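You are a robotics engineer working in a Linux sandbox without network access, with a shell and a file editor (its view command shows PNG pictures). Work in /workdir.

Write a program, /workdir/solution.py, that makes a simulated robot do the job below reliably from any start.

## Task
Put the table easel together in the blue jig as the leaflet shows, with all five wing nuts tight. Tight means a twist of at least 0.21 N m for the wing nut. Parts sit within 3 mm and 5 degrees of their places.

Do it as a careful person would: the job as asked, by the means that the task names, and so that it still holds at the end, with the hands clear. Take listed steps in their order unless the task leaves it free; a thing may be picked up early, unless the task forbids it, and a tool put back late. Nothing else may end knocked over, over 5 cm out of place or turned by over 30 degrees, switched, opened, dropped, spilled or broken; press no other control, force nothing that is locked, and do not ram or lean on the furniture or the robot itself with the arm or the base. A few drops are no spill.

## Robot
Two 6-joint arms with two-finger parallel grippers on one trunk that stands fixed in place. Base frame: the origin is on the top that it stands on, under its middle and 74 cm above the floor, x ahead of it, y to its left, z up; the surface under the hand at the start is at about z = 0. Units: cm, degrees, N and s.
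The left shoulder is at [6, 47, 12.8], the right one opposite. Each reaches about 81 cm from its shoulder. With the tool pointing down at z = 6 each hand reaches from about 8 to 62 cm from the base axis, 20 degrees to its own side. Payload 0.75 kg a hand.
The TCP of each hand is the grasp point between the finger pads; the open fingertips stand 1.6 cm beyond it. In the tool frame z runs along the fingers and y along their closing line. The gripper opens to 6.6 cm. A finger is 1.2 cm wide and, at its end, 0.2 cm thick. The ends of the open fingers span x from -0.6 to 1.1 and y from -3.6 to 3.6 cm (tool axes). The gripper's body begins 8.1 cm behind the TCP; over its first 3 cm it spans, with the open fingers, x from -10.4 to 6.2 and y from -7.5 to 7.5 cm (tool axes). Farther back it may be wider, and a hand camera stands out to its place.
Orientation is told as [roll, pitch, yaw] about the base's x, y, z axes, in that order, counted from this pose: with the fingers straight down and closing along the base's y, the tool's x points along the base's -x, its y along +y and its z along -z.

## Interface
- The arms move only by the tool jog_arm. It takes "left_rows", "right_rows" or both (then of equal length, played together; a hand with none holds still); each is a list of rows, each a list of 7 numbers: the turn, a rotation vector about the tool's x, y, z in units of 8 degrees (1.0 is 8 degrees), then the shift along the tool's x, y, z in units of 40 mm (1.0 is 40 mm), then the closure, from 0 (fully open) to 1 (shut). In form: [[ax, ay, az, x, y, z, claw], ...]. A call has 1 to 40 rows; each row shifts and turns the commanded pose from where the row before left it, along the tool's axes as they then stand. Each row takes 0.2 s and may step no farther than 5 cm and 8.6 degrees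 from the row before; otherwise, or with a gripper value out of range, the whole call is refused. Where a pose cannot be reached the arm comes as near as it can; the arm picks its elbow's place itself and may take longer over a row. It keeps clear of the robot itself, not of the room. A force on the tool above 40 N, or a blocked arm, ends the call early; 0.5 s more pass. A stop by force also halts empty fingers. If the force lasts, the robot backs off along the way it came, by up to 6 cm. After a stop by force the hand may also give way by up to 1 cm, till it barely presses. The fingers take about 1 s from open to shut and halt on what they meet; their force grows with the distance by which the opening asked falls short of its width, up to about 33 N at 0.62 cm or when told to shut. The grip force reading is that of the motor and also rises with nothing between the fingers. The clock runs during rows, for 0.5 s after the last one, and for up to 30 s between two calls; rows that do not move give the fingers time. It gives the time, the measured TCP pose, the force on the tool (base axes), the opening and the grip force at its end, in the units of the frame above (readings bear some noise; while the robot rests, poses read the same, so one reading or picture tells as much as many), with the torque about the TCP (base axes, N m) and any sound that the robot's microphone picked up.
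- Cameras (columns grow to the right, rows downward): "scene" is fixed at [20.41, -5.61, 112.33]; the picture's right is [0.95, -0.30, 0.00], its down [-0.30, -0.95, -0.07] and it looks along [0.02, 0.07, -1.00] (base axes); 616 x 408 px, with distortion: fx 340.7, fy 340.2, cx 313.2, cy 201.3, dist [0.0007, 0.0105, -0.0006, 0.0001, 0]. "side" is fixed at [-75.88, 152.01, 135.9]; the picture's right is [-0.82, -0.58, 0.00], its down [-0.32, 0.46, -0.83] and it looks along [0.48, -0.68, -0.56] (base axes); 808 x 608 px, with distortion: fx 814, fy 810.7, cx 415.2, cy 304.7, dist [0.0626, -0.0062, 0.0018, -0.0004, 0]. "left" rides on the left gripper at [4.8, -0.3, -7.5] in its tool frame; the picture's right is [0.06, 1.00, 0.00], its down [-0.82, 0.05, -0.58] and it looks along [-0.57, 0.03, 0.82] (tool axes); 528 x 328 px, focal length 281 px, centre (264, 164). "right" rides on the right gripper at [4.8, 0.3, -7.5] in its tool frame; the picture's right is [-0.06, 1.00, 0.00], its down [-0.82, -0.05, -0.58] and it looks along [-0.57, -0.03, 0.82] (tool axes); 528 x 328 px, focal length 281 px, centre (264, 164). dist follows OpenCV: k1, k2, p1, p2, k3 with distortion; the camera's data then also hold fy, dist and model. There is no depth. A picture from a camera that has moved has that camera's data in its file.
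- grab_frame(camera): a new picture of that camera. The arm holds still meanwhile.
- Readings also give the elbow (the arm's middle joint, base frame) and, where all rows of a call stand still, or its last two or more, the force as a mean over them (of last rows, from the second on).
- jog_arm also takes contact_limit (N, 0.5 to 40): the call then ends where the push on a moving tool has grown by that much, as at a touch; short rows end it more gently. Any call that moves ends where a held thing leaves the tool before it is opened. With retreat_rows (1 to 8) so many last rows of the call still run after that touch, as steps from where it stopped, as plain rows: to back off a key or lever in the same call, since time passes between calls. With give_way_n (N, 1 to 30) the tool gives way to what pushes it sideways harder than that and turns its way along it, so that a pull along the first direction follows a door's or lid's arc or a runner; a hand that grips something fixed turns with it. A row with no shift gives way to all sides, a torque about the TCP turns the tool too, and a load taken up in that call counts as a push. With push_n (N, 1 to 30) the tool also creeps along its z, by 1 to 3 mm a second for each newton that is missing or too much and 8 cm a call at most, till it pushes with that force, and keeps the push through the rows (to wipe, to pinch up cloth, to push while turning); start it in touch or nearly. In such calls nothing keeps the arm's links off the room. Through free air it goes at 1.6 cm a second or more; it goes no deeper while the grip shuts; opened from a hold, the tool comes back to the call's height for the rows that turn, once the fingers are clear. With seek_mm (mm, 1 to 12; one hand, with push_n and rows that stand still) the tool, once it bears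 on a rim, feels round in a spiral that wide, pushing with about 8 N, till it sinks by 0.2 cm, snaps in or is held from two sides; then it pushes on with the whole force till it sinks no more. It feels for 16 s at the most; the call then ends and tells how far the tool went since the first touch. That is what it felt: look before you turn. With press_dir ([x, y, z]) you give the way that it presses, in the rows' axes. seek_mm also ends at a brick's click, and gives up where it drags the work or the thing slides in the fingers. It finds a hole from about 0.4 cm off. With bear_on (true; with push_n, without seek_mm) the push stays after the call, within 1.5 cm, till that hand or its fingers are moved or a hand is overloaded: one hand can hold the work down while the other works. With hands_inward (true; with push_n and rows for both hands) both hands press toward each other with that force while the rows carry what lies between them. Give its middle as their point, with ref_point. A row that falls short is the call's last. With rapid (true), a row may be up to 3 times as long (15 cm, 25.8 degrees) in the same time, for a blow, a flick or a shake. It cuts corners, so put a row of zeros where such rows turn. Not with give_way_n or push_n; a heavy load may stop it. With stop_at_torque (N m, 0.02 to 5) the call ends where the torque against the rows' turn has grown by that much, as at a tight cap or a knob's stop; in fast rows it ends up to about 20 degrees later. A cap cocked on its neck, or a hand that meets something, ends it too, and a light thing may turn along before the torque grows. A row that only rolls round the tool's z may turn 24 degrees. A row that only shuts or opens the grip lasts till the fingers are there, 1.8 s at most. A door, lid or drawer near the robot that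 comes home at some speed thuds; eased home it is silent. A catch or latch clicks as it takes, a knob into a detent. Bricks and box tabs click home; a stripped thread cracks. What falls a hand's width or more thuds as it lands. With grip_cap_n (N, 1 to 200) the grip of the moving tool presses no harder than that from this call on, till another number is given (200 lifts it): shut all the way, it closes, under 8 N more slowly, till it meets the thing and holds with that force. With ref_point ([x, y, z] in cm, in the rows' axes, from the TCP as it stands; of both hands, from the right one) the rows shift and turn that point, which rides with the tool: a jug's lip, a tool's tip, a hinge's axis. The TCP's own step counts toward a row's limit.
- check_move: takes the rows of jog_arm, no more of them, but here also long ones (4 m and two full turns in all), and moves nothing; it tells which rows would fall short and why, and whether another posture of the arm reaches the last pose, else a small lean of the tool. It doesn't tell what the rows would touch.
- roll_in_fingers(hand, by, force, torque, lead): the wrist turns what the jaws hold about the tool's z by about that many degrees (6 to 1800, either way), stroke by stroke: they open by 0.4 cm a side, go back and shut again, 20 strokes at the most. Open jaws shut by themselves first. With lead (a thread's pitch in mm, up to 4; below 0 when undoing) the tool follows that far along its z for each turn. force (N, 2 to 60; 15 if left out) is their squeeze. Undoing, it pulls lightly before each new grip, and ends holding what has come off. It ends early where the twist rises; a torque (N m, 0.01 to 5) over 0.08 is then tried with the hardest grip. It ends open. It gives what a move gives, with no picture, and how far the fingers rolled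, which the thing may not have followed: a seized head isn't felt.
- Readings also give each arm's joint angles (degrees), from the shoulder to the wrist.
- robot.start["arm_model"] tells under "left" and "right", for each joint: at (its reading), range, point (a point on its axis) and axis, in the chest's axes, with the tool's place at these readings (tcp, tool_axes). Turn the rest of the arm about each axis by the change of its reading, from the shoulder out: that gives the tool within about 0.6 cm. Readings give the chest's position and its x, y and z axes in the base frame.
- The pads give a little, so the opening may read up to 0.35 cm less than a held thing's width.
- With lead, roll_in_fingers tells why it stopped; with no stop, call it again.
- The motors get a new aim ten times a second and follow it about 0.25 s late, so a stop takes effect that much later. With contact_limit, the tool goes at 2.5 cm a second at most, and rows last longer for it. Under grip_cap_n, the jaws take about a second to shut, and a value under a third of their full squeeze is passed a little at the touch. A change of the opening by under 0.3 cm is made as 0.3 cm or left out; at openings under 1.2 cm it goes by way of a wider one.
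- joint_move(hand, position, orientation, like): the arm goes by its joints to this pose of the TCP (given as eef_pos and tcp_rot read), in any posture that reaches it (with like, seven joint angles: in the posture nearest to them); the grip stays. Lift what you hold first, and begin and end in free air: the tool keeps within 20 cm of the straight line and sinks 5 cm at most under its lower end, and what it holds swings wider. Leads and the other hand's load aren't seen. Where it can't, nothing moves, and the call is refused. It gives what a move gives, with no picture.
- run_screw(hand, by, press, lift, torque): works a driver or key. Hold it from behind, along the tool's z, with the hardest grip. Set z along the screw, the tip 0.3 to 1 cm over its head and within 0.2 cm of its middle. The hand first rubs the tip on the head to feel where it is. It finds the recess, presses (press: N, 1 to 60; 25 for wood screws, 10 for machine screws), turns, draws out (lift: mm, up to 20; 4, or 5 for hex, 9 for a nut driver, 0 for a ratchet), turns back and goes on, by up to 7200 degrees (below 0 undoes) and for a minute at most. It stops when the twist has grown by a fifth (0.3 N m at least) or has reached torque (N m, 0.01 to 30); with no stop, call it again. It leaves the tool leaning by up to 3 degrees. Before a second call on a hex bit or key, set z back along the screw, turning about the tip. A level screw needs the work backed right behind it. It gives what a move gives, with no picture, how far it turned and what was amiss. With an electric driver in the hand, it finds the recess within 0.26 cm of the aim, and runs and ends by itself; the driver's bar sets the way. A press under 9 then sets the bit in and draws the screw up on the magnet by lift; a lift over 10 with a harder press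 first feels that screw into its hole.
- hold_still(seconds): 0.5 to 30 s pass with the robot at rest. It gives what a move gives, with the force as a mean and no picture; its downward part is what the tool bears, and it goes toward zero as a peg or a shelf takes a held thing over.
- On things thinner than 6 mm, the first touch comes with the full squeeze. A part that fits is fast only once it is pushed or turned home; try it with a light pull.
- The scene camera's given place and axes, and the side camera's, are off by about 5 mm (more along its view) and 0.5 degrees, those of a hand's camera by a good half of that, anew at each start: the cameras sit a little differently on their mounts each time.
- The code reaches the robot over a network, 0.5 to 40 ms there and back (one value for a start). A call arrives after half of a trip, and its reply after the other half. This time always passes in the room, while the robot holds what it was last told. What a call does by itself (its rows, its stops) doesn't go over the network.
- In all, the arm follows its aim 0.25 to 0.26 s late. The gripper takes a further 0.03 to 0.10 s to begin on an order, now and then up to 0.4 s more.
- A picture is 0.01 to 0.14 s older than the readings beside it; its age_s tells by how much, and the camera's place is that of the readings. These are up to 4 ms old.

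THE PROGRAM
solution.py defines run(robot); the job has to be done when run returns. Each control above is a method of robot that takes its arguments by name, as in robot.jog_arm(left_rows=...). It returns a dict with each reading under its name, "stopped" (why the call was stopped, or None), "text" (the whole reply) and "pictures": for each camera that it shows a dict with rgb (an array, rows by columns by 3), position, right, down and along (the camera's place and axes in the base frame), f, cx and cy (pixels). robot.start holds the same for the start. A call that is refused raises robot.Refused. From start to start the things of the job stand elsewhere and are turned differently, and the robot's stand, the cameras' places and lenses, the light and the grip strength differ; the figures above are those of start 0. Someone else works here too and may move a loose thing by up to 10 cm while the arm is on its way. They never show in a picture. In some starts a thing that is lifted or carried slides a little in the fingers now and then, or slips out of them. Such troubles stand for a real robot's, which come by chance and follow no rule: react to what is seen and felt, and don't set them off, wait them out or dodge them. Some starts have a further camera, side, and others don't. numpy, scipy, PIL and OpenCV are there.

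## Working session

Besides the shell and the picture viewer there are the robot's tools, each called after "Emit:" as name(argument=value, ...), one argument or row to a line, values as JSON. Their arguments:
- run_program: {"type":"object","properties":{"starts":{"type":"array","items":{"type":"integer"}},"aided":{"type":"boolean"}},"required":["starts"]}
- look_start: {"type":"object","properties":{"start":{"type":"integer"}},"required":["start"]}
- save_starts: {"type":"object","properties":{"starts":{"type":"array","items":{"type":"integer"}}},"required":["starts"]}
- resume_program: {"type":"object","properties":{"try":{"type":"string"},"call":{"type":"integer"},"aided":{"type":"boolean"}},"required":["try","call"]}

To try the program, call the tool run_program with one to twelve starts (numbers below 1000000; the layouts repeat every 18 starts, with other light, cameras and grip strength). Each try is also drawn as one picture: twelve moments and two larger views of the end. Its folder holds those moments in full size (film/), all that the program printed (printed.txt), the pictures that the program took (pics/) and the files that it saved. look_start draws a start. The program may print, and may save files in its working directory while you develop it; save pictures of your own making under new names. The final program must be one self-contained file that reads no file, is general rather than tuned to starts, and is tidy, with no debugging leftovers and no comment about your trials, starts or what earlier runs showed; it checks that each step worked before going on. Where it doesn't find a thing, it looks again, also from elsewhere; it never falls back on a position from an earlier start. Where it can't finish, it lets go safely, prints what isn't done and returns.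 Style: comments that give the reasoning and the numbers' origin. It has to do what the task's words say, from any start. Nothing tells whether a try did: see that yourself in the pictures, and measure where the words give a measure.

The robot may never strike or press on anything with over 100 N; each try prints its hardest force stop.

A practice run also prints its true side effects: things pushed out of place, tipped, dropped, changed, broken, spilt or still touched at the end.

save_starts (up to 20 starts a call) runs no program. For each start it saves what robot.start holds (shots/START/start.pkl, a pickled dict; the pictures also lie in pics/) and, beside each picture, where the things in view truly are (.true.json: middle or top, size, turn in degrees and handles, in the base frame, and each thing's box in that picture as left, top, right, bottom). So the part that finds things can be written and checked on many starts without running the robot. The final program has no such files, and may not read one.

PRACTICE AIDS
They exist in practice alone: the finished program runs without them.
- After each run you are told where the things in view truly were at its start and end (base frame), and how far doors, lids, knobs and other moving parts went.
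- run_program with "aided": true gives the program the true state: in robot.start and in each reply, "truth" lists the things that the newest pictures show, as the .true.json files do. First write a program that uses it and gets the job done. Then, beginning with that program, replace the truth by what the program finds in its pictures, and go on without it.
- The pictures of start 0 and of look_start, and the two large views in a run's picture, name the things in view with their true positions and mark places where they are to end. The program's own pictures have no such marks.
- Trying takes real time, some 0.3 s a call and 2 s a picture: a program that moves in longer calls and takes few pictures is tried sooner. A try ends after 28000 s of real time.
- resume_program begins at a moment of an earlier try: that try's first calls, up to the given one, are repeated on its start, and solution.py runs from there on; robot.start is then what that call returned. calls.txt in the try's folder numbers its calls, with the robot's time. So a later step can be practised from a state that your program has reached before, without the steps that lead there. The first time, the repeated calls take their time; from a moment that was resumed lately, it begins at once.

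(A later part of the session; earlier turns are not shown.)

```bash
cd /workdir; cat src/60_handle.py
```

```text
# ------------------------------------------------------------------ ways to hold things

WIDTH = {"ledge": 2.0, "head rail": 2.2, "leg": 2.0, "mast": 2.2, "prop": 1.8, "washer": 2 * WASHER_RADIUS, "nut": 2 * NUT_BODY}
CARRY = 8.8      # a carried part's underside stays this high: above the tallest stud with its nut
AROUND = np.arange(12) * 30 * DEG

# Pairs of points between which a small part can be pinched, with their costs. A nut goes best by its body or its wing
# tips, else by one wing, or from a wing's top to the body's foot; a finger between both wings would get wedged there.
NUT_PINCHES = [(0, (0, -NUT_BODY, 0.4), (0, NUT_BODY, 0.4)), (0, (-WING_TIP[0], 0, WING_TIP[1]), (WING_TIP[0], 0, WING_TIP[1]))]
NUT_PINCHES += [(cost, np.multiply(a, (s, 1, 1)), np.multiply(b, (s, 1, 1))) for s in (1, -1) for cost, a, b in (
    (2, (1.15, -0.12, 1.3), (1.15, 0.12, 1.3)), (2, (1.48, 0, 1.75), (-NUT_BODY, 0, 0)), (4, (1.2, 0, 1.75), (0.3, 0, 0)))]
WASHER_PINCHES = [(0, point, point * (-1, -1, 1)) for point in np.array(disc(0, 0.1, WASHER_RADIUS, 8)[:4])]


@dataclass(eq=False)
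class Hold:
    """One way to hold a part. G is the tool's pose in the part's frame; the lower the cost, the safer the hold."""
    G: np.ndarray
    width: float
    cost: float
    firm: bool = True            # whether the pads square the part up, so that its pose in the hand is known
    arm: Arm = None
    opening: float = OPEN        # of the fingers on their way down
    goal: np.ndarray = None      # the part's pose at the end of the move
    measured: bool = False       # whether a picture has shown the part in the fingers

    def plus(self, cost, **changes):
        return replace(self, cost=self.cost + cost, **changes)


def cheapest(holds):
    return min(holds, key=lambda hold: hold.cost, default=None)


def pinch(point, yaw, lean):
    """The tool pose with the pads over a point and their lowest corners at its height, the camera looking toward yaw.

    A negative lean (degrees, about the closing line) lowers the camera's side of the hand."""
    R = hanging(yaw) @ turn(Y * lean * DEG)
    T = pose(point - R @ (TIP_X - 0.48 * np.clip(lean / 40, -1, 1), 0, TIP), R)
    return raised(T, point[2] - app(T, FINGERTIP)[:, 2].min())


def holds_across(kind, places, yaws, leans):
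    """Holds across a rail or slat; the first place and an upright hand are best."""
    height = 1.9 if kind == "ledge" else 0.25      # clear of the jig's guides, or of what a slat lies on
    return [Hold(pinch(np.array([x, 0, height]), yaw, lean), WIDTH[kind], 0.1 * abs(x - places[0]) + (lean / 40) ** 2)
            for x in places for yaw in yaws for lean in leans]


def seating_holds(kind):
    """The holds in which a part can be put into its seat while the camera sees both."""
    if kind in ("ledge", "head rail"):
        # The first place puts a peg almost under the camera, where it shows the rail's place lengthwise best.
        places = np.array([1.5, 0, -1.5] if kind == "ledge" else [-2.5, -1, 1])
        return [hold for yaw, s in ((0, 1), (np.pi, -1)) for hold in holds_across(kind, s * places, (yaw,), (0, -10, 10, -20, 20, -30))]
    if kind in LONG_PARTS:
        places = (-10, -12, -8, -14) if kind == "prop" else (LEG_HOLE if kind == "leg" else MAST_HOLE) + np.array([2.5, 1.5, 4])
        return holds_across(kind, places, (0,), (0, -10, 10, -20))
    if kind == "washer":
        # On its stand the fingers can go down past it on both sides; elsewhere they go down to the ground.
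        return [Hold(pinch(Z * height, yaw, lean), WIDTH[kind], cost + (lean / 20) ** 2) for lean in (0, -8, 8, -15, 15)
                for height, yaws, cost in ((-0.3, (0, np.pi), 0), (0.08, AROUND, 1.5)) for yaw in yaws]
    # A nut is held by its body, with the wrist's axis through its wings, so that rolling the wrist turns it.
    holds = []
    for yaw in (0, np.pi):
        for lean in (0, -4, 4, -7, 7, -10, 10, -13, 13):
            T = pinch(np.zeros(3), yaw, lean)
            holds.append(Hold(moved(T, -app(T, (0.1, 0, TIP - 1)) * (1, 1, 0)), WIDTH[kind], (lean / 8) ** 2 + 3 * (abs(lean) > 10)))
    return holds


def shifting_holds(part, ground):
    """Any holds that will do for laying a part somewhere else as it is."""
    if part.kind in LONG_PARTS and tilt(part.T) < 45:
        return holds_across(part.kind, part.shape.middle[0] + np.array([0, -3, 3, -6, 6, -9]), (0, np.pi), (0, -15, 15, -30))
    if part.kind in LONG_PARTS:
        # A rail on its side is taken by its top and bottom faces, beside its middle peg.
        body = part.shape.solids[0]
        flat = pose(body.middle, turn(X * -90 * DEG * np.sign(part.T[2, 1])))
        return [Hold(flat @ pinch(np.array([x, 0, z]), yaw, lean), 2 * body.middle[2], 0.1 * abs(x) + z + 1 + (lean / 40) ** 2)
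                for x in (-2.2, 2.2, -4, 4) for z in (-0.7, -0.3, 0.1, 0.4) for yaw in (0, np.pi) for lean in (0, -15, 15)]
    holds, rises = [], (0, 0.3, 0.6, BOARD)      # beside a board, one finger may have to stay above it
    for cost, *ends in NUT_PINCHES if part.kind == "nut" else WASHER_PINCHES:
        a, b = app(part.T, ends)
        width = norm((b - a)[:2])
        # The pads are 1 cm wide, so they may be turned or shifted until each end lies 0.3 cm off their middle.
        for half, (skew, off), rise, lean in product((-1, 1), ((0, 0), (-1, 0), (1, 0), (0, -1), (0, 1)), rises, (0, -15, 15, 22, -30, 30)):
            if abs(b[2] - a[2]) < 0.45 * width and (rise == 0 or ground + rise < min(a[2], b[2]) + 0.1):
                yaw = heading(b - a) + half * np.pi / 2 + skew * min(0.6 / width, 25 * DEG)
                T = pinch(np.r_[(a + b)[:2] / 2, ground + rise] + turn(Z * yaw) @ X * 0.3 * off, yaw, lean)
                holds.append(Hold(inv(part.T) @ T, width, cost + abs(skew) + 1.5 * abs(off) + 2 * rise + (lean / 30) ** 2, False))
    # The last resort, close to an arm's foot or a wall, is to catch any end of it; that at least turns it.
    for yaw, off in product(np.arange(36) * 10 * DEG, np.arange(-3, 4) * 0.4):
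        along, line = turn(Z * yaw)[:, :2].T
        spread = (part.corners - part.middle) @ line
        point = part.middle + line * (spread.max() + spread.min()) / 2 + along * off
        wedged = abs(line @ part.T[:3, 2]) > 0.8 and abs((point - part.middle) @ part.T[:3, 0]) < 0.7
        for rise, lean in product(rises[::3], (0, 12, 22, 32, -20, -40)):
            if not wedged and ground + rise < part.middle[2] + 0.3:
                T = pinch(np.r_[point[:2], ground + rise], yaw, lean)
                holds.append(Hold(inv(part.T) @ T, np.ptp(spread), 7 + 3 * abs(off) + 2 * rise, False))
    return holds


def righting_holds(part, ground, leans=(0, 15, 25, 30, 35, -15, -30, -40, -46, -52)):
    """Holds along the x axis of a part that lies on its side, about which the hand can then swing it upright.

    The gripper's body lets the hand lean by 35 degrees to one side and by 55 to the other."""
    if part.kind != "nut":
        foot = Z * (part.shape.solids[0].corners[:, 2].max() + 0.22)
        return [Hold(pinch(foot, yaw, lean), 0.5, (lean / 60) ** 2, False)
                for yaw in (np.pi / 2, -np.pi / 2) for lean in (30, 40, 45, -40, -48, -55)]
    point, yaw = np.r_[app(part.T, Z * WING_TIP[1])[:2], ground], heading(np.cross(part.T[:3, 0], Z))
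    return [Hold(inv(part.T) @ pinch(point, yaw + swing, lean), 2 * WING_TIP[0], (lean / 40) ** 2, False)
            for swing in (0, np.pi) for lean in leans]


# ------------------------------------------------------------------ moving things

class Hands(Bench):
    def __init__(self, robot):
        super().__init__(robot)
        self.part = self.hold = None      # what is being worked on, and how it is held
        self.taken_at = None              # the tool's pose when it last closed on a part
        self.mishaps = []                 # such poses that did not work out

    # -------------------------------------------------------------- planning

    def with_arms(self, holds):
        return [replace(hold, arm=arm) for hold in holds for arm in self.arms]

    def strain(self, hold, places, lift=3):
        """How awkward the hold is with the part at each of a stack of places, and up to lift above them."""
        poses = places @ hold.G
        strain = hold.arm.strain(poses, hold.width + 1.2)
        k = np.flatnonzero(strain < np.inf)
        strain[k[hold.arm.strain(raised(poses[k], lift), hold.width + 1.2, 2) == np.inf]] = np.inf
        return strain

    def takes(self, part, holds):
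        """The best of the holds for taking the part where it lies, each with an opening that its neighbours allow."""
        found, relief = [], Relief(self.world(part))
        for hold in sorted(holds, key=lambda hold: hold.cost):
            T = part.T @ hold.G
            if found and hold.cost > found[0].cost + 3:
                break
            if norm(T[:2, 3] - SHOULDER[hold.arm.side][:2]) > 75 or relief.headroom(app(T, both_fingers(LOWER_BLADE, hold.width))) < -0.12:
                continue
            for play, margin, cost in ((1.8, 0.4, 0), (1.2, 0.4, 0.3), (1.2, 0.2, 0.8), (0.8, 0.2, 1.3), (0.8, 0, 2.5)):
                if relief.headroom(app(T, both_fingers(LOWER_BLADE, hold.width + play)), margin) > -0.12:
                    cost += self.strain(hold, part.T[None])[0]
                    cost += sum(norm(gap(T, other) * (1, 1, 1, 8, 8, 8)) < 1.5 for other in self.mishaps)
                    found += [hold.plus(cost, opening=hold.width + play)] * int(cost < np.inf)
                    break
        return sorted(found, key=lambda hold: hold.cost)[:12]

    def delivers(self, holds, goals, costs, lift=3):
        """Those of the holds that can bring the part to one of the goals, each with its best goal."""
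        totals = [costs + self.strain(hold, goals, lift) for hold in holds]
        return [hold.plus(total.min(), goal=goals[total.argmin()]) for hold, total in zip(holds, totals) if total.min() < np.inf]

    def berths(self, part, relief):
        """Level poses (cost, pose) of a long part's middle where it is borne on both sides and has nothing in its way."""
        low, high = part.shape.corners.min(0) - part.shape.middle, part.shape.corners.max(0) - part.shape.middle
        own = np.array(box(np.arange(low[0] - 1.5, high[0] + 1.5, 0.4), np.linspace(low[1] - 1.5, high[1] + 1.5, 9), (0,)))
        spread = np.minimum(0.25 * (high - low), 3)[:2]
        places = [(0, 0), (-19, 0), (-21, 0)] + [(x, s * y) for x in (0, 6, -6) for y in (25, 30, 35, 40) for s in (1, -1)]
        for x, y in places:
            for yaw in (90, -90) if y == 0 else (0, 90, 180, -90):
                T = self.jig.T @ level(x, y, 0, yaw * DEG)
                heights = relief.under(app(T, own))
                bearing = own[heights > heights.max() - 0.15, :2]
                if (bearing.min(0) < -spread).all() and (bearing.max(0) > spread).all() and self.room.on_table(app(T, own)).all():
                    yield norm(T[:3, 3] - part.middle) / 40, raised(T, heights.max())

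    def clearings(self, part, relief, arms):
        """Level poses (cost, pose) for a small part on flat ground in reach of all the arms.

        The best have room for it to tumble and for a leaning hand, and lie at an easy reach."""
        points = Plan((8, -50), (55, 50), 2).at(0).reshape(-1, 3)
        points[:, 2] = relief.under(points)
        reach = np.max([norm(points[:, :2] - SHOULDER[arm.side][:2]) for arm in arms], 0)
        drops, bumps = ([abs(relief.under(points, s * r) - points[:, 2]) > 0.1 for r in radii]
                        for s, radii in ((-1, (1.8, 3)), (1, (2.4, 4, 6))))
        walled = 1 - self.room.open_at(points[:, None] + np.array(disc(0, 6, 13))).mean(1)
        way = norm(points - part.middle)
        cost = drops[1] + 1.0 * bumps[1] + 0.5 * bumps[2] + 4 * walled + ((reach - 34) / 20) ** 2 + way / 40
        cost[drops[0] | bumps[0] | (relief.under(points, 4) > points[:, 2] + 2.6) | ~self.room.on_table(points + 3 * X) | (way < 3)] = np.inf
        return [(cost[k], level(*points[k], yaw)) for k in np.argsort(cost)[:50] for yaw in AROUND if cost[k] < np.inf]

    def best_shift(self, part, holds, stances, onward=()):
        """The cheapest hold, with its goal, for laying a part down elsewhere in one of the stances (cost, turn).

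        If there are onward holds, the part must then lie so that one of those can take it."""
        relief, found = Relief(self.world(part)), []
        stances = [(cost, pose(-R @ part.shape.middle * (1, 1, 0) - Z * (part.shape.corners @ R.T)[:, 2].min(), R))
                   for cost, R in stances]
        for arm in self.arms:
            own = self.takes(part, [replace(hold, arm=arm) for hold in holds])
            spots = own and list(self.berths(part, relief) if part.kind in LONG_PARTS else
                                 self.clearings(part, relief, [arm, min(onward, key=lambda hold: (hold.cost, hold.arm is not arm)).arm] if onward else [arm]))
            if spots:
                costs, goals = map(np.array, zip(*((a + b, spot @ stance) for a, spot in spots for b, stance in stances)))
                if onward:
                    costs += np.min([hold.cost + self.strain(hold, goals) for hold in onward], 0)
                found += self.delivers(own, goals, costs)
        return cheapest(found)

    def plan_shift(self, part, onward, enough):
        """How to bring a part nearer to being taken to its seat: stand it up, hand it over or lay it in the open.

        It is stood up at once if that costs less than enough."""
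        ground = min(part.corners[:, 2].min(), Relief(self.world(part)).under(part.middle, 0.4))
        if tilt(part.T) < 25:
            holds = shifting_holds(part, ground) + (seating_holds(part.kind) if part.kind == "nut" else [])
            return self.best_shift(part, holds, [(0, np.eye(3))], onward) or self.best_shift(part, holds, [(0, np.eye(3))])
        # Let go at up to 50 degrees, a nut rights itself; the ledge at up to 28.
        rests = (0, 15, 25, 32, 39) if part.kind == "nut" else (0, 10, 18)
        stances = [((rest / 25) ** 2, turn(X * rest * DEG * np.sign(part.T[2, 1]))) for rest in rests]
        hold = self.best_shift(part, righting_holds(part, ground), stances) if abs(part.T[2, 0]) < 0.25 else None
        if hold and hold.cost < enough:
            return hold
        # Laid in the open first, it is easier to stand up.
        holds = shifting_holds(part, ground)
        as_it_is = [(0, turn(Z * -heading(part.T[:3, 0])) @ part.T[:3, :3] if part.kind == "nut" else
                     turn(X * 90 * DEG * np.sign(part.T[2, 1])))]
        easy = self.with_arms([replace(hold, cost=0) for hold in righting_holds(part, ground, (30, -46))])
        rough = self.best_shift(part, holds, as_it_is, easy) or self.best_shift(part, holds, as_it_is)
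        return hold if hold and not (rough and rough.cost + 3 < hold.cost) else rough

    def plan_push(self, part):
        """How shut fingers can push a small part 5 cm toward open ground: (cost, arm, the tool's first pose, the way)."""
        relief, plans = Relief(self.world(part)), []
        ground = min(part.corners[:, 2].min(), relief.under(part.middle, 0.4))
        leans = [(0, Z * 0)] + [(lean / 30, turn(Z * yaw) @ X * lean * DEG) for lean in (14, 28) for yaw in AROUND]
        costs, axes = map(np.array, zip(*((cost, hanging(yaw, lean)) for cost, lean in leans for yaw in AROUND)))
        tips = app(pose(np.zeros((len(axes), 3)), axes), both_fingers(FINGERTIP, 0))
        for way in np.array(disc(0, 0, 5, 24)):
            track = part.middle + np.outer(np.linspace(0.3, 1, 6), way)
            if (relief.under(track, 0.6) > part.middle[2]).any() or not self.room.on_table(track).all():
                continue
            crowded = ((relief.under(track[-1] + disc(0, 0, 3)) > ground + 0.3).mean()
                       + 3 * (~self.room.open_at(track[-1] + disc(0, 0, 10))).mean())
            for back, aside, rise in product((1.3, 1.8, 2.3), (0, -0.5, 0.5), (0.1, 0.5)):
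                point = np.r_[(part.middle - unit(way) * back + np.cross(Z, unit(way)) * aside)[:2], ground + rise]
                poses = pose(point - np.c_[tips.mean(1)[:, :2], tips[..., 2].min(1)], axes)
                blades = app(poses, both_fingers(LOWER_BLADE, 0))
                free = (self.room.relief.headroom(blades, 0.2) > 0) & (relief.headroom(blades + way, 0.2) > 0)
                for arm in self.arms if free.any() else ():
                    total = costs[free] + sum(arm.strain(pose(shift) @ poses[free], 0) for shift in (Z * 0, Z * 3, way))
                    plans.append((total.min() + 10 * crowded + back + 2 * (rise + abs(aside)), arm, poses[free][total.argmin()], way))
        return min((plan for plan in plans if plan[0] < np.inf), key=lambda plan: plan[0], default=None)

    # -------------------------------------------------------------- doing

    def push(self, part, arm, T, way):
        self.use(arm).gape = 0
        arm.travel(raised(T, 4), CARRY + 3)
        short = arm.sink(T, 0.5, 0.12)
        note("pushing", part, short=short, way=way, lean=180 - tilt(T), miss=arm.miss(T))
        if short > 0.55:
            raise Trouble(f"the fingers do not get down behind the {part.kind}")
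        arm.follow([arm.nudged(way * share + Z * arm.pressed) for share in np.linspace(0.1, 1, 10)])
        arm.withdraw(3)
        part.T = moved(part.T, way * 0.7)

    def pick(self, part, hold):
        arm, small = self.use(hold.arm), part.kind not in LONG_PARTS
        self.taken_at = part.T @ hold.G
        arm.gape = hold.opening
        arm.travel(raised(self.taken_at, 4.5), CARRY + 3)
        if not self.refit(arm.see(), part):
            self.forget(part)
            raise Trouble(f"the {part.kind} is no longer where it was")
        T = part.T @ hold.G
        # Small parts lie so low that the fingers go down until they touch the ground.
        grounded = small and Relief(self.world(part)).headroom(app(T, both_fingers(FINGERTIP, hold.opening))) < 0.15
        short = arm.sink(raised(T, -0.35 * grounded), 0.5 + 0.2 * grounded, 0.12 if small else 0.2) - 0.35 * grounded
        if short > 0.55:
            raise Trouble(f"the fingers met something {short:.1f} cm too high beside the {part.kind}")
        arm.grip(0, arm.pressed)
        note("gripped", part, short=short, opening=arm.opening, miss=arm.miss(T), pressed=arm.pressed, F=arm.force[2])
        # The pads give by up to 0.35 cm.
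        if not (hold.width - 0.45 < arm.opening < hold.width + 0.2 if hold.firm else arm.opening > 0.06):
            raise Trouble(f"the fingers did not close on the {part.kind}")
        # The pads turn the part square to themselves and take it to the middle; the rest stays as it was.
        slip = gap(inv(T) @ raised(arm.T, -short * grounded), np.eye(4))
        hold.G = hold.G @ moved(np.eye(4), slip * (1, 0, 1, 0, 1, 0))
        self.forget(part)
        self.hold, self.taken_at = hold, arm.T
        arm.withdraw(3)

    def carry(self, goal):
        """Bring the held part to goal, low over everything else."""
        arm, there = self.hold.arm, goal @ self.hold.G
        load = app(inv(self.hold.G), self.part.shape.corners)
        height = CARRY + max(T[2, 3] - app(T, load)[:, 2].min() for T in (arm.T, there))
        arm.travel(there, height, load, 2.5)

    def let_go(self, lift=3):
        hold, self.hold = self.hold, None
        self.part.T = hold.arm.T @ inv(hold.G)
        hold.arm.grip(max(hold.arm.opening + 1.3, hold.opening * (not hold.firm)))
        hold.arm.withdraw(lift)

    def lay(self, goal):
        """Put the held part down at goal. One that is to right itself is let go just short of the ground."""
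        arm, part = self.hold.arm, self.part
        self.carry(raised(goal, 2))
        beyond = 0.2 if self.hold.firm else -0.05
        short = arm.sink(raised(goal, -beyond) @ self.hold.G, 0.2, 0.3)
        note("laid", part, short=short - beyond, pressed=arm.pressed, opening=arm.opening, F=arm.force[2])
        self.let_go()
        part.T = raised(part.T, beyond - short)
        if tilt(goal) < 45 and abs(goal[2, 0]) < 0.01:
            part.T = level(*part.T[:2, 3], part.corners[:, 2].min(), heading(part.T[:3, 0]))
        self.loose.append(part)

    def fetch(self, kind, goals):
        """Take a part of this kind in a hold that can bring it to one of the goals, after shifting it if need be."""
        onward = self.delivers(self.with_arms(seating_holds(kind)), np.array(goals), 0, 2.5 if kind == "nut" else 4)
        if not onward:
            raise Trouble(f"no hand reaches the {kind}'s seat")
        self.part = self.locate(kind, [T[:3, 3] for T in self.mishaps])
        # After each shift the planning is content with less, or it might shift the part to and fro for ever.
        for enough in np.arange(4, 14, 1.5):
            part = self.part
            direct = cheapest(self.takes(part, onward)) if tilt(part.T) < 25 else None
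            will_do = direct and direct.cost < enough + max(0, cheapest(onward).cost - 1.5)
            shift = None if will_do else self.plan_shift(part, onward, enough)
            hold = direct if direct and not (shift and shift.cost < direct.cost) else shift
            failures = sum(norm(T[:2, 3] - part.middle[:2]) < 2.5 for T in self.mishaps)
            push = kind not in LONG_PARTS and (not hold or hold.cost + 3 * failures > 9.5) and self.plan_push(part)
            self.taken_at = part.T
            if push:
                self.push(part, *push[1:])
            elif hold:
                note("plan" if hold is direct else "shift", part, arm=hold.arm.side, cost=hold.cost, at=hold.G[:3, 3], lean=180 - tilt(part.T @ hold.G), then=180 - tilt(hold.goal @ hold.G), rest=tilt(hold.goal), to=app(hold.goal, part.shape.middle), w=hold.width, open=hold.opening)
                self.pick(part, hold)
                if hold is direct:
                    return
                self.lay(hold.goal)
            else:
                raise Trouble(f"no hand can take the {kind} as it lies")
            self.last_seen[kind] = part.T[:3, 3]
            self.part = self.examine(part) if kind == "nut" else self.locate_washer() if kind == "washer" else part
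            if not self.part:
                raise Trouble("the nut has rolled away")
        raise Trouble(f"the {kind} does not come to lie as it should")

    def feel_hold(self, view):
        """Measure how the part sits between the fingers. The pads fix it across; it may have slid or tipped along them."""
        hold, part = self.hold, self.part
        spin = 5 if part.kind == "nut" else 0.7
        tips = 2 if part.kind in LONG_PARTS else 4
        rated = []
        for wide in (1, 3):
            part.T = view.tool @ inv(hold.G)
            radii = (12, 8, 6, 4, 3, 2) if part.kind in LONG_PARTS else (8, 6, 4, 3, 2, 2)
            fit = Fit([(view, part)], self.world(), (0.3 * wide, 0.05, 0.15 * wide, 0.7, tips * wide, spin),
                      (24, 18) * (wide > 1) + radii, view.tool[:3, :3])
            note("held", part, view, fit, marks=fit.marks, G=gap(inv(view.tool) @ part.T, inv(hold.G)))
            rated.append((fit.score - 0.025 * wide, part.T))
            if fit.score > (0.7 if part.kind in LONG_PARTS else 0.43):
                break
        rating, part.T = max(rated, key=lambda entry: entry[0])
        # Over a ground of its own colour a part shows too few edges to be measured; the last measure then stands.
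        if rating > 0.4:
            shift = find_hole(view, part) if part.kind in ("leg", "mast") else 0
            hold.G, hold.measured = pose(-X * shift) @ inv(part.T) @ view.tool, True
        part.T = view.tool @ inv(hold.G)
        if rating < 0.25 and not hold.measured:
            raise Trouble(f"the {part.kind} does not sit in the fingers as it should")

    def sighted(self, T, view):
        """Where a view shows a pose T that is given in the jig's frame."""
        step = self.sight_jig(view, [self.part])
        if step is None:
            raise Trouble("the jig is no longer where it was")
        return step @ self.jig.T @ T

    def aimed(self, seat):
        """The tool pose that puts the held part in its seat (a pose in the jig's frame), by a new picture of both."""
        arm, view = self.hold.arm, self.hold.arm.see()
        self.feel_hold(view)
        goal = self.sighted(seat, view)
        # At the end of the arm's reach a small part may as well go on a few degrees askew.
        out, beyond = arm.overreach(arm.as_read(goal @ self.hold.G))
        askew = np.clip((beyond + 0.7) / HAND, 0, 4 * DEG) * (self.part.kind not in LONG_PARTS)
        return moved(goal, np.r_[0, 0, 0, np.cross(out, Z) * askew]) @ self.hold.G

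    def is_home(self, seat, tries):
        """Check by a picture what the hand's height cannot tell: a nut may stand beside its stud, a slat's far end on top of one."""
        if self.part.kind in ("ledge", "head rail", "washer"):
            return True
        off = (self.aimed(seat) @ inv(self.hold.G) - self.part.T)[:3, 3]
        note("home?", self.part, off=off, tr=tr(self.part.kind, self.part.middle))
        # The tall ledge rocks in its guides, so that a nut which is on one of its studs may be 0.2 cm off.
        return norm(off[:2]) < 0.17 + 0.03 * tries if self.part.kind == "nut" else norm(off) < 0.45 + 0.1 * tries

    def set_down(self, seat, depth):
        """Lower the held part into its seat; depth is how far it sinks once it meets its studs or guides."""
        arm, kind = self.hold.arm, self.part.kind
        rail, nut = kind in ("ledge", "head rail"), kind == "nut"
        self.carry(raised(self.jig.T @ seat, depth + 2.6))
        # The pictures are least sure along the pads, so later tries feel to either side by what the bevels take in.
        for k, side in enumerate((0, 1, -1, 0, 2, -2)):
            arm.sink(raised(self.aimed(seat), depth + 1), 0, 0.3)
            T = self.aimed(seat)
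            T = moved(T, unit(T[:3, 0] * (1, 1, 0)) * side * (0 if nut else 0.17 if rail or kind == "prop" else 0.09))
            if not arm.reaches(T, arm.opening, 1):
                break
            short = arm.sink(raised(T, -0.2), depth + 0.2, 0.09 if kind in LONG_PARTS else 0.07, 7 if rail else 4) - 0.2
            note("lowered", self.part, short=short, miss=arm.miss(T), force=arm.force, pressed=arm.pressed)
            # A rail with one end on a guide is only 0.35 cm too high in its middle.
            if short < (0.22 + 0.03 * k if rail else 0.5) and self.is_home(seat, k):
                return
            arm.withdraw(depth + 3.2 - short)
        raise Trouble(f"the {kind} does not go into its seat")

    def put_back(self):
        """Lay what is still in the fingers back where it was taken or, failing that, on what is under it."""
        for back in (True, False):
            if not self.hold:
                return
            arm, part = self.hold.arm, self.part
            part.T = arm.T @ inv(self.hold.G)
            try:
                arm.grip(0)
                if arm.opening < 0.06:
                    return
                arm.withdraw(2)
                self.lay(self.taken_at @ inv(self.hold.G) if back else raised(part.T, -self.room.relief.headroom(part.corners)))
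            except Trouble as trouble:
                print(f"Trouble with putting the {part.kind} back: {trouble}.")

    def recover(self):
        """After a mishap: put back what is still held, free the hands, and look at the place afresh."""
        if self.taken_at is not None:
            self.mishaps.append(self.taken_at)
        self.put_back()
        place = (self.part or self.jig).middle
        if self.part:
            self.last_seen[self.part.kind] = place
        self.free_hands()
        self.review(*self.round_view(place))

    def free_hands(self):
        self.part = self.hold = self.taken_at = None
        for arm in self.busy:
            arm.grip(min(OPEN, max(arm.gape, arm.opening + 1.2)))
            arm.withdraw(3)
```

```bash
cd /workdir; cat src/10_space.py src/40_arm.py
```

```text
from copy import copy
from dataclasses import dataclass, replace
from itertools import cycle, product

import cv2
import numpy as np
from scipy.optimize import least_squares
from scipy.spatial import ConvexHull

# ------------------------------------------------------------------ poses
# A pose is a 4 x 4 matrix; lengths are in cm, angles in radians.

X, Y, Z = np.eye(3)
DEG = np.pi / 180


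def turn(v):
    """The rotation matrix of a rotation vector."""
    return cv2.Rodrigues(np.asarray(v, float))[0]


def about(axis, angle):
    """The rotation matrix about axis 0, 1 or 2 for an angle; or a stack of them, for an array of angles."""
    R, i, j = np.zeros(np.shape(angle) + (3, 3)), (axis + 1) % 3, (axis + 2) % 3
    R[..., axis, axis] = 1
    R[..., i, i] = R[..., j, j] = np.cos(angle)
    R[..., j, i], R[..., i, j] = np.sin(angle), -np.sin(angle)
    return R


def turn_of(R):
    """The rotation vector of a rotation matrix."""
    v = np.array([R[2, 1] - R[1, 2], R[0, 2] - R[2, 0], R[1, 0] - R[0, 1]]) / 2
    cos = (np.trace(R[:3, :3]) - 1) / 2
    if cos < -0.9:
        return cv2.Rodrigues(np.ascontiguousarray(R[:3, :3]))[0].ravel()
    return v / np.sinc(np.arctan2(norm(v), cos) / np.pi)


def norm(v):
    return np.linalg.norm(v, axis=-1)


def unit(v):
    return v / (norm(v)[..., None] + 1e-12)


def pose(p=(0, 0, 0), R=np.eye(3)):
    T = np.zeros(np.shape(p)[:-1] + (4, 4))
    T[..., :3, :3], T[..., :3, 3], T[..., 3, 3] = R, p, 1
    return T


def level(x, y, z, yaw=0.0):
    return pose((x, y, z), turn(Z * yaw))


def inv(T):
    return pose(-T[:3, :3].T @ T[:3, 3], T[:3, :3].T)


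def app(T, points):
    """The points as placed by a pose, or by each of a stack of poses."""
    return np.asarray(points) @ np.swapaxes(T[..., :3, :3], -1, -2) + (T[:3, 3] if T.ndim == 2 else T[:, None, :3, 3])


def moved(T, step, pivot=None):
    """T shifted by step[:3] and turned by step[3:] about a pivot (its origin if none)."""
    pivot = T[:3, 3] if pivot is None else pivot
    R = turn(step[3:]) if len(step) > 3 else np.eye(3)
    return pose(R @ (T[:3, 3] - pivot) + pivot + step[:3], R @ T[:3, :3])


def raised(T, height):
    return pose(Z * height) @ T


def gap(A, B):
    """The step that moved() needs to take pose B to pose A."""
    return np.r_[A[:3, 3] - B[:3, 3], turn_of(A[:3, :3] @ B[:3, :3].T)]


def heading(v):
    return np.arctan2(v[..., 1], v[..., 0])


def tilt(T):
    """The angle in degrees between a pose's z axis and the vertical."""
    return np.arccos(np.clip(T[2, 2], -1, 1)) / DEG


# ------------------------------------------------------------------ kinematics
# Link lengths and joint ranges are those of robot.start["arm_model"]. Joint
# angles are counted alike on both arms here, the elbow's from square. The
# functions also take stacks of postures or poses, which the planning needs.

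DOWN = np.diag([-1.0, 1.0, -1.0])        # the tool's axes at roll, pitch, yaw = 0
FLANGE = turn(Y * -90 * DEG) @ DOWN
SHOULDER = {"left": np.array([6, 47, 12.8]), "right": np.array([6, -47, 12.8])}
UPPER_ARM, FOREARM, HAND = np.array([6.0, 0, 30]), 30.0, 19.975
LOWEST = np.array([-175, -104, -65, -120, 12, -175]) * DEG
HIGHEST = np.array([175, 70, 88, 120, 126, 175]) * DEG
SPAN = 59.9      # from shoulder to wrist, with the elbow 4 degrees short of its range's end


def elbow_of(side, q):
    return SHOULDER[side] + about(2, q[..., 0]) @ about(1, q[..., 1]) @ UPPER_ARM


def tool_of(side, q):
    fore = about(2, q[..., 0]) @ about(1, q[..., 1] + q[..., 2])
    hand = fore @ about(0, q[..., 3]) @ about(1, q[..., 4]) @ about(0, q[..., 5])
    return pose(elbow_of(side, q) + fore[..., 0] * FOREARM + hand[..., 0] * HAND, hand @ FLANGE)


def joints_of(side, T):
    """Joint angles, elbow up. Out of reach the elbow comes out straight, beyond its range."""
    hand = T[..., :3, :3] @ FLANGE.T
    wrist = T[..., :3, 3] - hand[..., 0] * HAND - SHOULDER[side]
    upper = norm(UPPER_ARM)
    bend = np.arccos(np.clip((norm(wrist) ** 2 - upper ** 2 - FOREARM ** 2) / (2 * upper * FOREARM), -1, 1))
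    rise = np.arctan2(wrist[..., 2], norm(wrist[..., :2])) + np.arctan2(FOREARM * np.sin(bend), upper + FOREARM * np.cos(bend))
    shoulder = np.arctan2(UPPER_ARM[2], UPPER_ARM[0]) - rise
    M = np.moveaxis(about(1, rise - bend) @ about(2, -heading(wrist)) @ hand, (-2, -1), (0, 1))
    return np.stack([heading(wrist), shoulder, bend - rise - shoulder, np.arctan2(M[1, 0], -M[2, 0]),
                     np.arccos(np.clip(M[0, 0], -1, 1)), np.arctan2(M[0, 1], M[0, 2])], -1)


def hanging(yaw, lean=(0, 0, 0)):
    """Tool axes with the fingers down and the camera looking toward yaw, then leant by a rotation vector."""
    return turn(lean) @ turn(Z * yaw) @ DOWN


# ------------------------------------------------------------------ arms

# What must stay clear, in the tool frame: the gripper's body as the task gives
# it, with 1 cm more for the camera block on its -x side, and the wrist behind it.
BODY = np.vstack([np.vstack([corners, Solid(corners, BLACK, 2.5).edges[:, :3]])
                  for corners in (box((-11.4, 6.2), (-3, 3), (-8.1, -13)), box((-4, 4), (-7.5, 7.5), (-8.1, -13)),
                                  box((-4.5, 4.5), (-4.5, 4.5), (-13, -24)))])


def hand_points(opening):
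    return np.vstack([BODY, both_fingers(BLADE + MID_BLADE, opening)])


class Trouble(Exception):
    """A step did not work; whoever catches this looks again or gives up."""


class Unreachable(Trouble):
    """The arm has no posture for what was asked."""


class Room:
    """The free space. The bench's corner and the leaflet lie at fixed distances from where the jig was set out."""

    def __init__(self, things):
        self.jig = np.array([25.0, 0])     # the tightest case, until the jig has been seen
        self.things, self.charted, self.chart = things, None, None

    @property
    def relief(self):
        state = [thing.T.tobytes() for thing in self.things()]
        if state != self.charted:
            self.charted, self.chart = state, Relief(self.things())
        return self.chart

    def open_at(self, points):
        """Which points are clear of the walls, the slanting leaflet, the arms' feet and the camera's pole."""
        x, y, z = np.moveaxis(points, -1, 0)
        jig_x, jig_y = self.jig
        behind = np.where(abs(y - jig_y) < 32, jig_x + 18.5 + 0.5 * z, jig_x + 39)
        return (y > jig_y - 55.5) & (x < behind) & (np.hypot(x, y) > 6.5 - 2.3 * ramp(z, 7, 10)) & (np.hypot(x - 6, abs(y) - 47) > 7.5)

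    def on_table(self, points):
        """Which points lie over open table; the floor beyond its edges is as warm in colour as wood."""
        return self.open_at(points) & (points[..., 0] > 3) & (points[..., 1] < self.jig[1] + 60)

    def spares_arm(self, side, q, opening, margin=0.0):
        """Whether a posture keeps the elbow off the side wall, and the hand off the arm's own foot.

        Near its foot an arm leans back; its elbow is about 5 cm thick. The room
        that the robot keeps round the five-sided foot was measured with check_move."""
        points = app(tool_of(side, q), hand_points(opening))
        out, z = points[..., :2] - SHOULDER[side][:2], points[..., 2]
        foot = np.interp(z, (8, 11, 15.5, 18), (12, 8, 8, 0)) - 0.6 * np.cos(5 * heading(out)) * (z < 11)
        return (elbow_of(side, q)[..., 1] > self.jig[1] - 50.6 + margin) & (norm(out) > foot + margin).all(-1)


class Arm:
    """One arm. Poses given to it and by it are true poses, corrected by its calibration."""

    def __init__(self, robot, side, room):
        self.robot, self.side, self.room = robot, side, room
        self.offsets, self.shift = np.zeros(6), np.zeros(3)   # of the joints' zeros, and of the arm's foot
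        self.take(robot.start)
        self.aim = self.read
        self.given_mount = self.mount = inv(self.read) @ View(robot.start["pictures"][side], self.opening).read
        self.gape = min(self.opening, OPEN)       # the opening that is asked for
        self.cast = None                          # how red this arm's camera shows grey
        self.whims = cycle(np.array([0, 20, -20]) * DEG)     # so that a second look is taken from elsewhere
        self.pressed = 0.0                        # how far the last descent's aim went on after the touch

    def take(self, reply):
        roll, pitch, yaw = np.array(reply[self.side + "_tcp_rot"]) * DEG
        self.read = pose(reply[self.side + "_eef_pos"], turn(Z * yaw) @ turn(Y * pitch) @ turn(X * roll) @ DOWN)
        self.opening = reply[self.side + "_opening"]
        self.force, self.torque = np.array(reply[self.side + "_force"]), np.array(reply[self.side + "_ft_torque"])

    def as_true(self, T):
        return pose(self.shift) @ tool_of(self.side, joints_of(self.side, T) + self.offsets)

    def as_read(self, T):
        return tool_of(self.side, self.joints(T))

    def joints(self, T):
        return joints_of(self.side, pose(-self.shift) @ T) - self.offsets

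    @property
    def T(self):
        return self.as_true(self.read)

    @property
    def wrist(self):
        """The angle at which the last joint is aimed."""
        return joints_of(self.side, self.aim)[5]

    def strain(self, poses, opening, margin=5):
        """How awkward each of a stack of poses is: near the joints' ends, or with the gripper's body near the ground.

        It is infinite where the arm cannot go, keeping margin degrees from those ends."""
        q = self.joints(poses)
        play = np.minimum(q - LOWEST, HIGHEST - q) / DEG
        strain, k = np.full(len(poses), np.inf), np.flatnonzero((play > margin).all(1) & (poses[:, 2, 2] < -np.cos(57 * DEG)))
        k = k[self.room.open_at(app(poses[k], hand_points(opening))).all(1)]
        k = k[self.room.spares_arm(self.side, q[k], opening, 0.2)]
        headroom = self.room.relief.headroom(app(poses[k], BODY), 1)
        strain[k] = np.where(headroom > 0.7, 2 * (ramp(-play[k], -25, 0) ** 2).sum(1) + ramp(-headroom, -2.2, -0.7), np.inf)
        return strain

    def reaches(self, T, opening, margin=5):
        return self.strain(T[None], opening, margin)[0] < np.inf

    # -------------------------------------------------------------- moving

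    def rows(self, aims):
        """Rows that take the tool through these aims, which are poses as read. A row may be 5 cm and 8.6 degrees long."""
        rows = []
        for aim in aims:
            # An aim past a joint's range would stop the call, and might do so for every way out of an odd posture.
            aim = tool_of(self.side, np.clip(joints_of(self.side, aim), LOWEST + DEG, HIGHEST - DEG))
            start, whole = self.aim, gap(aim, self.aim)
            count = int(max(norm(whole[:3]) / 4.8, norm(whole[3:]) / DEG / 8.4)) + 1
            for k in range(count):
                reached = moved(start, whole * (k + 1) / count)
                step, self.aim = inv(self.aim) @ reached, reached
                rows.append([*map(float, np.r_[turn_of(step) / DEG / 8, step[:3, 3] / 4, 1 - self.gape / OPEN])])
        return rows

    def play(self, rows, **options):
        """Gives why the arm stopped early, or None."""
        for first in range(0, len(rows), 40):
            try:
                reply = self.robot.jog_arm(**{self.side + "_rows": rows[first:first + 40]}, **options)
            except self.robot.Refused as refusal:
                raise Trouble(f"the {self.side} arm refused a move: {refusal}")
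            self.take(reply)
            stopped = reply["stopped"] or ("out of reach" if "out of reach" in reply["text"] else None)
            if stopped:
                self.aim = self.read     # a stop drops the command
                return stopped
        return None

    def gripping(self, opening):
        """A row that only works the fingers."""
        self.gape = opening
        return [[0, 0, 0, 0, 0, 0, float(1 - opening / OPEN)]]

    def rolling(self, angle, per_row=23 * DEG):
        """Rows that only roll the wrist, to this angle of its joint."""
        by = angle - self.wrist
        count = int(abs(by) / per_row) + 1
        self.aim = self.aim @ pose(R=turn(Z * by))
        return [[0, 0, float(by / count / DEG / 8), 0, 0, 0, float(1 - self.gape / OPEN)]] * count

    def aiming(self, T):
        """Rows that aim straight at a pose near by, but leave the wrist's roll as it is."""
        aim = self.eased(tool_of(self.side, np.r_[self.joints(T)[:5], self.wrist]))
        return [] if np.allclose(aim, self.aim, atol=1e-3) else self.rows([aim])

    def follow(self, aims):
        stopped = self.play(self.rows(aims) + self.gripping(self.gape))
        if stopped and stopped != "out of reach":
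            raise Trouble(f"the {self.side} arm was {stopped}")
        # Falling a little short does no harm, since every next step starts from the readings.
        if stopped and norm(gap(aims[-1], self.read) * (1, 1, 1, 15, 15, 15)) > 3:
            raise Unreachable(f"the {self.side} arm does not get to {np.round(aims[-1][:3, 3])}")

    def way(self, start, end, step):
        """Aims from start to end: the place goes straight, the axes as the joints take them, so no joint wraps."""
        q0, q1 = joints_of(self.side, start), joints_of(self.side, end)
        fine = np.linspace(0, 1, 25)
        axes = [tool_of(self.side, q0 + s * (q1 - q0))[:3, :3] for s in fine]
        swing = max(norm(turn_of(a.T @ b)) for a, b in zip(axes, axes[1:])) * 24 / DEG
        n = int(np.ceil(max(norm(end[:3, 3] - start[:3, 3]) / step, swing / 7.5, 1)))
        # Half steps at both ends ease the start and the stop.
        shares = (np.arange(n) + 0.5) / n if n > 2 else np.arange(1, n) / n
        return [pose(start[:3, 3] + s * (end[:3, 3] - start[:3, 3]), tool_of(self.side, q0 + s * (q1 - q0))[:3, :3])
                for s in shares] + [end]

    def overreach(self, T):
        """For a pose as read: the level direction along the arm, and how far along it the wrist lies beyond SPAN."""
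        wrist = T[:3, 3] - T[:3, 2] * HAND - SHOULDER[self.side]
        return unit(wrist * (1, 1, 0)), norm(wrist[:2]) - np.sqrt(max(0, SPAN ** 2 - wrist[2] ** 2))

    def drawn_in(self, T):
        out, beyond = self.overreach(T)
        return moved(T, -out * max(0, beyond))

    def eased(self, T):
        """The pose as read, shifted level along the arm until the arm can take it."""
        T, out = self.drawn_in(T), self.overreach(T)[0]
        for _ in range(80):
            q = joints_of(self.side, T)
            if q[2] < HIGHEST[2] - DEG and self.room.spares_arm(self.side, q, max(self.gape, self.opening)):
                break
            T = moved(T, out * 0.2)
        return T

    def course(self, poses, step):
        """The aims that lead through these poses."""
        aims = [self.eased(self.as_read(poses[0]))]
        for before, T in zip(poses, poses[1:]):
            if not np.allclose(before, T):
                aims += map(self.eased, self.way(aims[-1], self.eased(self.as_read(T)), step))
        return aims

    def faults(self, route, points):
        """At how many of a route's aims a joint would pass its range, or these points of the tool would touch."""
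        aims = np.array(self.course(route, 3))
        q, swept = joints_of(self.side, aims), app(self.as_true(aims), points)
        return (3 * ((q < LOWEST) | (q > HIGHEST)).any(1).sum() + (~self.room.open_at(swept).all(1)).sum()
                + (self.room.relief.headroom(swept, 1) < 1.2).sum())

    def travel(self, T, height, load=np.zeros((0, 3)), step=3.5):
        """Up to at least this height, across, and down to T. load lists points of what the tool carries.

        Where the direct way would touch something, the tool goes higher, or does its turning over open ground."""
        here, points = self.as_true(self.aim), np.vstack([hand_points(self.gape), load])
        best = np.inf, None
        for yard, lift in ((0, 0), (0, 3), (18, 0), (33, 0), (18, 4), (33, 4), (0, 7)):
            start, end = (raised(P, max(0, height + lift - P[2, 3])) for P in (here, T))
            over = self.room.jig[0] - 3, np.sign(SHOULDER[self.side][1]) * yard, max(start[2, 3], end[2, 3])
            route = [start, pose(over, start[:3, :3]), pose(over, end[:3, :3]), end] if yard else [start, end]
            best = min(best, (self.faults(route, points), route), key=lambda entry: entry[0])
            if best[0] == 0:
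                break
        if best[0]: note("route", faults=int(best[0]), n=len(best[1]), why=why_route(self, best[1], points))
        self.follow(self.course([here, *best[1], T], step))

    def miss(self, T):
        """The step that the tool still has to make to T, by the readings."""
        return gap(self.as_read(T), self.read)

    def nudged(self, step):
        """The aim for a small step from where the tool is. It moves by the same joint angles, so it keeps its lead."""
        change = joints_of(self.side, self.drawn_in(moved(self.read, step))) - joints_of(self.side, self.read)
        return self.eased(tool_of(self.side, joints_of(self.side, self.aim) + change))

    def withdraw(self, distance):
        heights = np.linspace(0, distance, int(distance / 0.7) + 2)[1:]
        self.follow([self.nudged(Z * height) for height in heights])

    def correction(self, T):
        """The sideways and turning step toward T, less what is too small for the sticking joints to follow."""
        miss = self.miss(T)
        out = unit((T[:3, 3] - SHOULDER[self.side]) * (1, 1, 0))
        along = out * (miss[:3] @ out)
        parts = (along, 0.02), (miss[:3] * (1, 1, 0) - along, 0.025), (miss[3:5], 0.5 * DEG), (miss[5:], 0.08 * DEG)
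        along, across, tip, swing = (part * max(0, 1 - slack / (norm(part) + 1e-9)) for part, slack in parts)
        step = np.r_[along + across, tip, swing]
        return step / max(1, norm(step[:3]) / 1.5, norm(step[3:]) / DEG / 5)

    def sink(self, T, meet=0.0, within=0.1, press=4):
        """Come down onto T, steering until the height meet above it. Gives how far above T the tool ends.

        The soft joints rest millimetres off their aim, but keep that lead while
        they go on one way; so the steps shrink toward the meeting and never go
        back. A touch is told by the upward force passing that of friction by press."""
        # The arm gives 8 N a cm at 50 cm from its shoulder but 50 N at 20 cm, so there it feels in shorter steps.
        feel = np.clip(0.005 * norm(T[:2, 3] - SHOULDER[self.side][:2]), 0.09, 0.25)
        friction, waits, behind = 4.0, 0, 0.0
        for _ in range(70):
            miss = self.miss(T)
            height = -miss[2]
            if height < 0.05 or behind > 7 * feel or self.force[2] > friction + press * (1 if behind > 0.8 * feel else 3):
                break
            step = self.correction(T) * (0.8 if height > meet + 1 else 0.55 if height > meet - 0.1 else 0)
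            down = max(min(0.14, feel), 0.27 * (height - meet - 0.3)) if height > meet - 0.3 else min(feel, height + 0.05)
            if 0 < height - meet < 0.5 and norm(miss[:2]) > within and waits < 4:
                down, waits = 0.03, waits + 1
            self.follow([self.nudged(step - np.r_[0, 0, down, 0, 0, 0])])
            gone = height + self.miss(T)[2]
            behind = max(0, behind + 0.8 * down - gone)
            if gone > 0.6 * down and height > meet + 0.4:
                friction = max(friction, self.force[2])
        self.pressed = behind / 0.8
        return -self.miss(T)[2]

    def grip(self, opening, lift=0.0):
        """Work the fingers, after raising the aim by lift. A stop by force halts them, so they get a second order."""
        if self.play(self.rows([self.nudged(Z * lift)] if lift else []) + self.gripping(opening)):
            self.play(self.gripping(opening))

    # -------------------------------------------------------------- seeing

    def see(self):
        view = View(self.robot.grab_frame(camera=self.side)["pictures"][self.side], self.opening)
        view.cast = self.cast
        self.settle_view(view)
        return view

    def settle_view(self, view):
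        view.place(self.as_true(view.read @ inv(self.given_mount)), self.mount)

    def calibrate_mount(self, views):
        """Find the camera's true place on the hand from the fingers' outline, which all pictures share."""
        fingers = Thing("fingers", np.eye(4), blade_outline())
        for view in views:
            view.T, view.open = self.given_mount, np.ones_like(view.open)
        fit = Fit([(view, fingers) for view in views], [], (0.2, 0.2, 0.2, 0.1, 0.1, 0.1), (24, 20, 14, 10, 6, 4, 3, 2))
        self.mount = inv(fingers.T) @ self.given_mount
        for view in views:
            self.settle_view(view)
        return fit.score

    def sighting(self, view, jig, fit):
        """What a view with the jig fitted in it says: the joints' angles, the camera's pose in the jig's frame, its weight."""
        lever = np.eye(6)
        lever[:3, 3:] = np.cross(view.T[:3, 3] - jig.middle, np.eye(3))
        # Constant zero errors leave about 0.7 mm and 0.15 degrees of a camera's pose unexplained.
        spread = lever @ np.linalg.inv(fit.information) @ lever.T + np.diag([0.07] * 3 + [0.15 * DEG] * 3) ** 2
        return joints_of(self.side, view.read @ inv(self.given_mount)), inv(jig.T) @ view.T, np.linalg.cholesky(np.linalg.inv(spread)).T

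    def calibrate_joints(self, sightings, jig, jig_is_known):
        """Find the joints' zero errors that make all sightings agree, and the jig's place if it is new. Gives their misfit."""
        # The first arm sets the frame; the second one's foot may stand a centimetre or two off in it.
        scale = np.r_[np.array([1, 1, 1, 2.5, 2.5, 2.5]) * DEG,
                      (1.5, 1.5, 0.3, 0, 0, 0) if jig_is_known else (0, 0, 0.3, 5, 5, 0.3)]
        flat = level(*jig.T[:2, 3], 0, heading(jig.T[:3, 0]))

        def unpack(x):
            offsets, shift, (dx, dy, yaw) = np.split(x * scale, (6, 9))
            return offsets, shift, moved(flat, np.array([dx, dy, 0, 0, 0, yaw]))

        def misfit(x):
            offsets, shift, T = unpack(x)
            return np.concatenate([x] + [weight @ gap(T @ camera, pose(shift) @ tool_of(self.side, q + offsets) @ self.mount)
                                         for q, camera, weight in sightings])

        solution = least_squares(misfit, np.zeros(12), loss="soft_l1", f_scale=2)
        self.offsets, self.shift, jig.T = unpack(solution.x)
        return np.sqrt(np.mean(solution.fun[12:] ** 2))

    def viewpoint(self, point, R, distance, row=100):
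        """The tool pose with axes R whose camera sees the point at this distance, mid-picture in this row."""
        sight = app(self.mount, unit(np.array([0, (row - 164) / 281, 1])) * distance)
        return pose(point - R @ sight, R)

    def glance(self, point, distance, yaw, pitch=0, roll=0, row=100, floor=14):
        """Picture a point from the reachable pose nearest to the one wished for (pitch and roll in degrees)."""
        point = np.asarray(point, float)
        sideways = np.cross(unit((point - SHOULDER[self.side]) * (1, 1, 0)), Z)
        changes = sorted(box((0, 1, -1, 2, -2, 3, -3), (0, 1, -1, 2, -2, 3, -3, 4, -4), (0, 1, 2, -1, -2)), key=lambda c: np.dot(c, c))
        for swing, lean, nearer in changes:
            R = hanging(yaw + swing * 20 * DEG, sideways * lean * 8 * DEG) @ turn(np.array([roll, pitch, 0]) * DEG)
            T = self.viewpoint(point, R, distance * (1 - 0.1 * nearer), row)
            tips = app(T, both_fingers(BLADE, self.gape))
            if self.reaches(T, self.gape) and self.room.relief.headroom(tips, 2) > 1.5:
                self.travel(T, floor)
                return self.see()
        raise Unreachable(f"the {self.side} camera cannot look at {np.round(point)}")

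    def bearing(self, point):
        return heading(point - SHOULDER[self.side])
```

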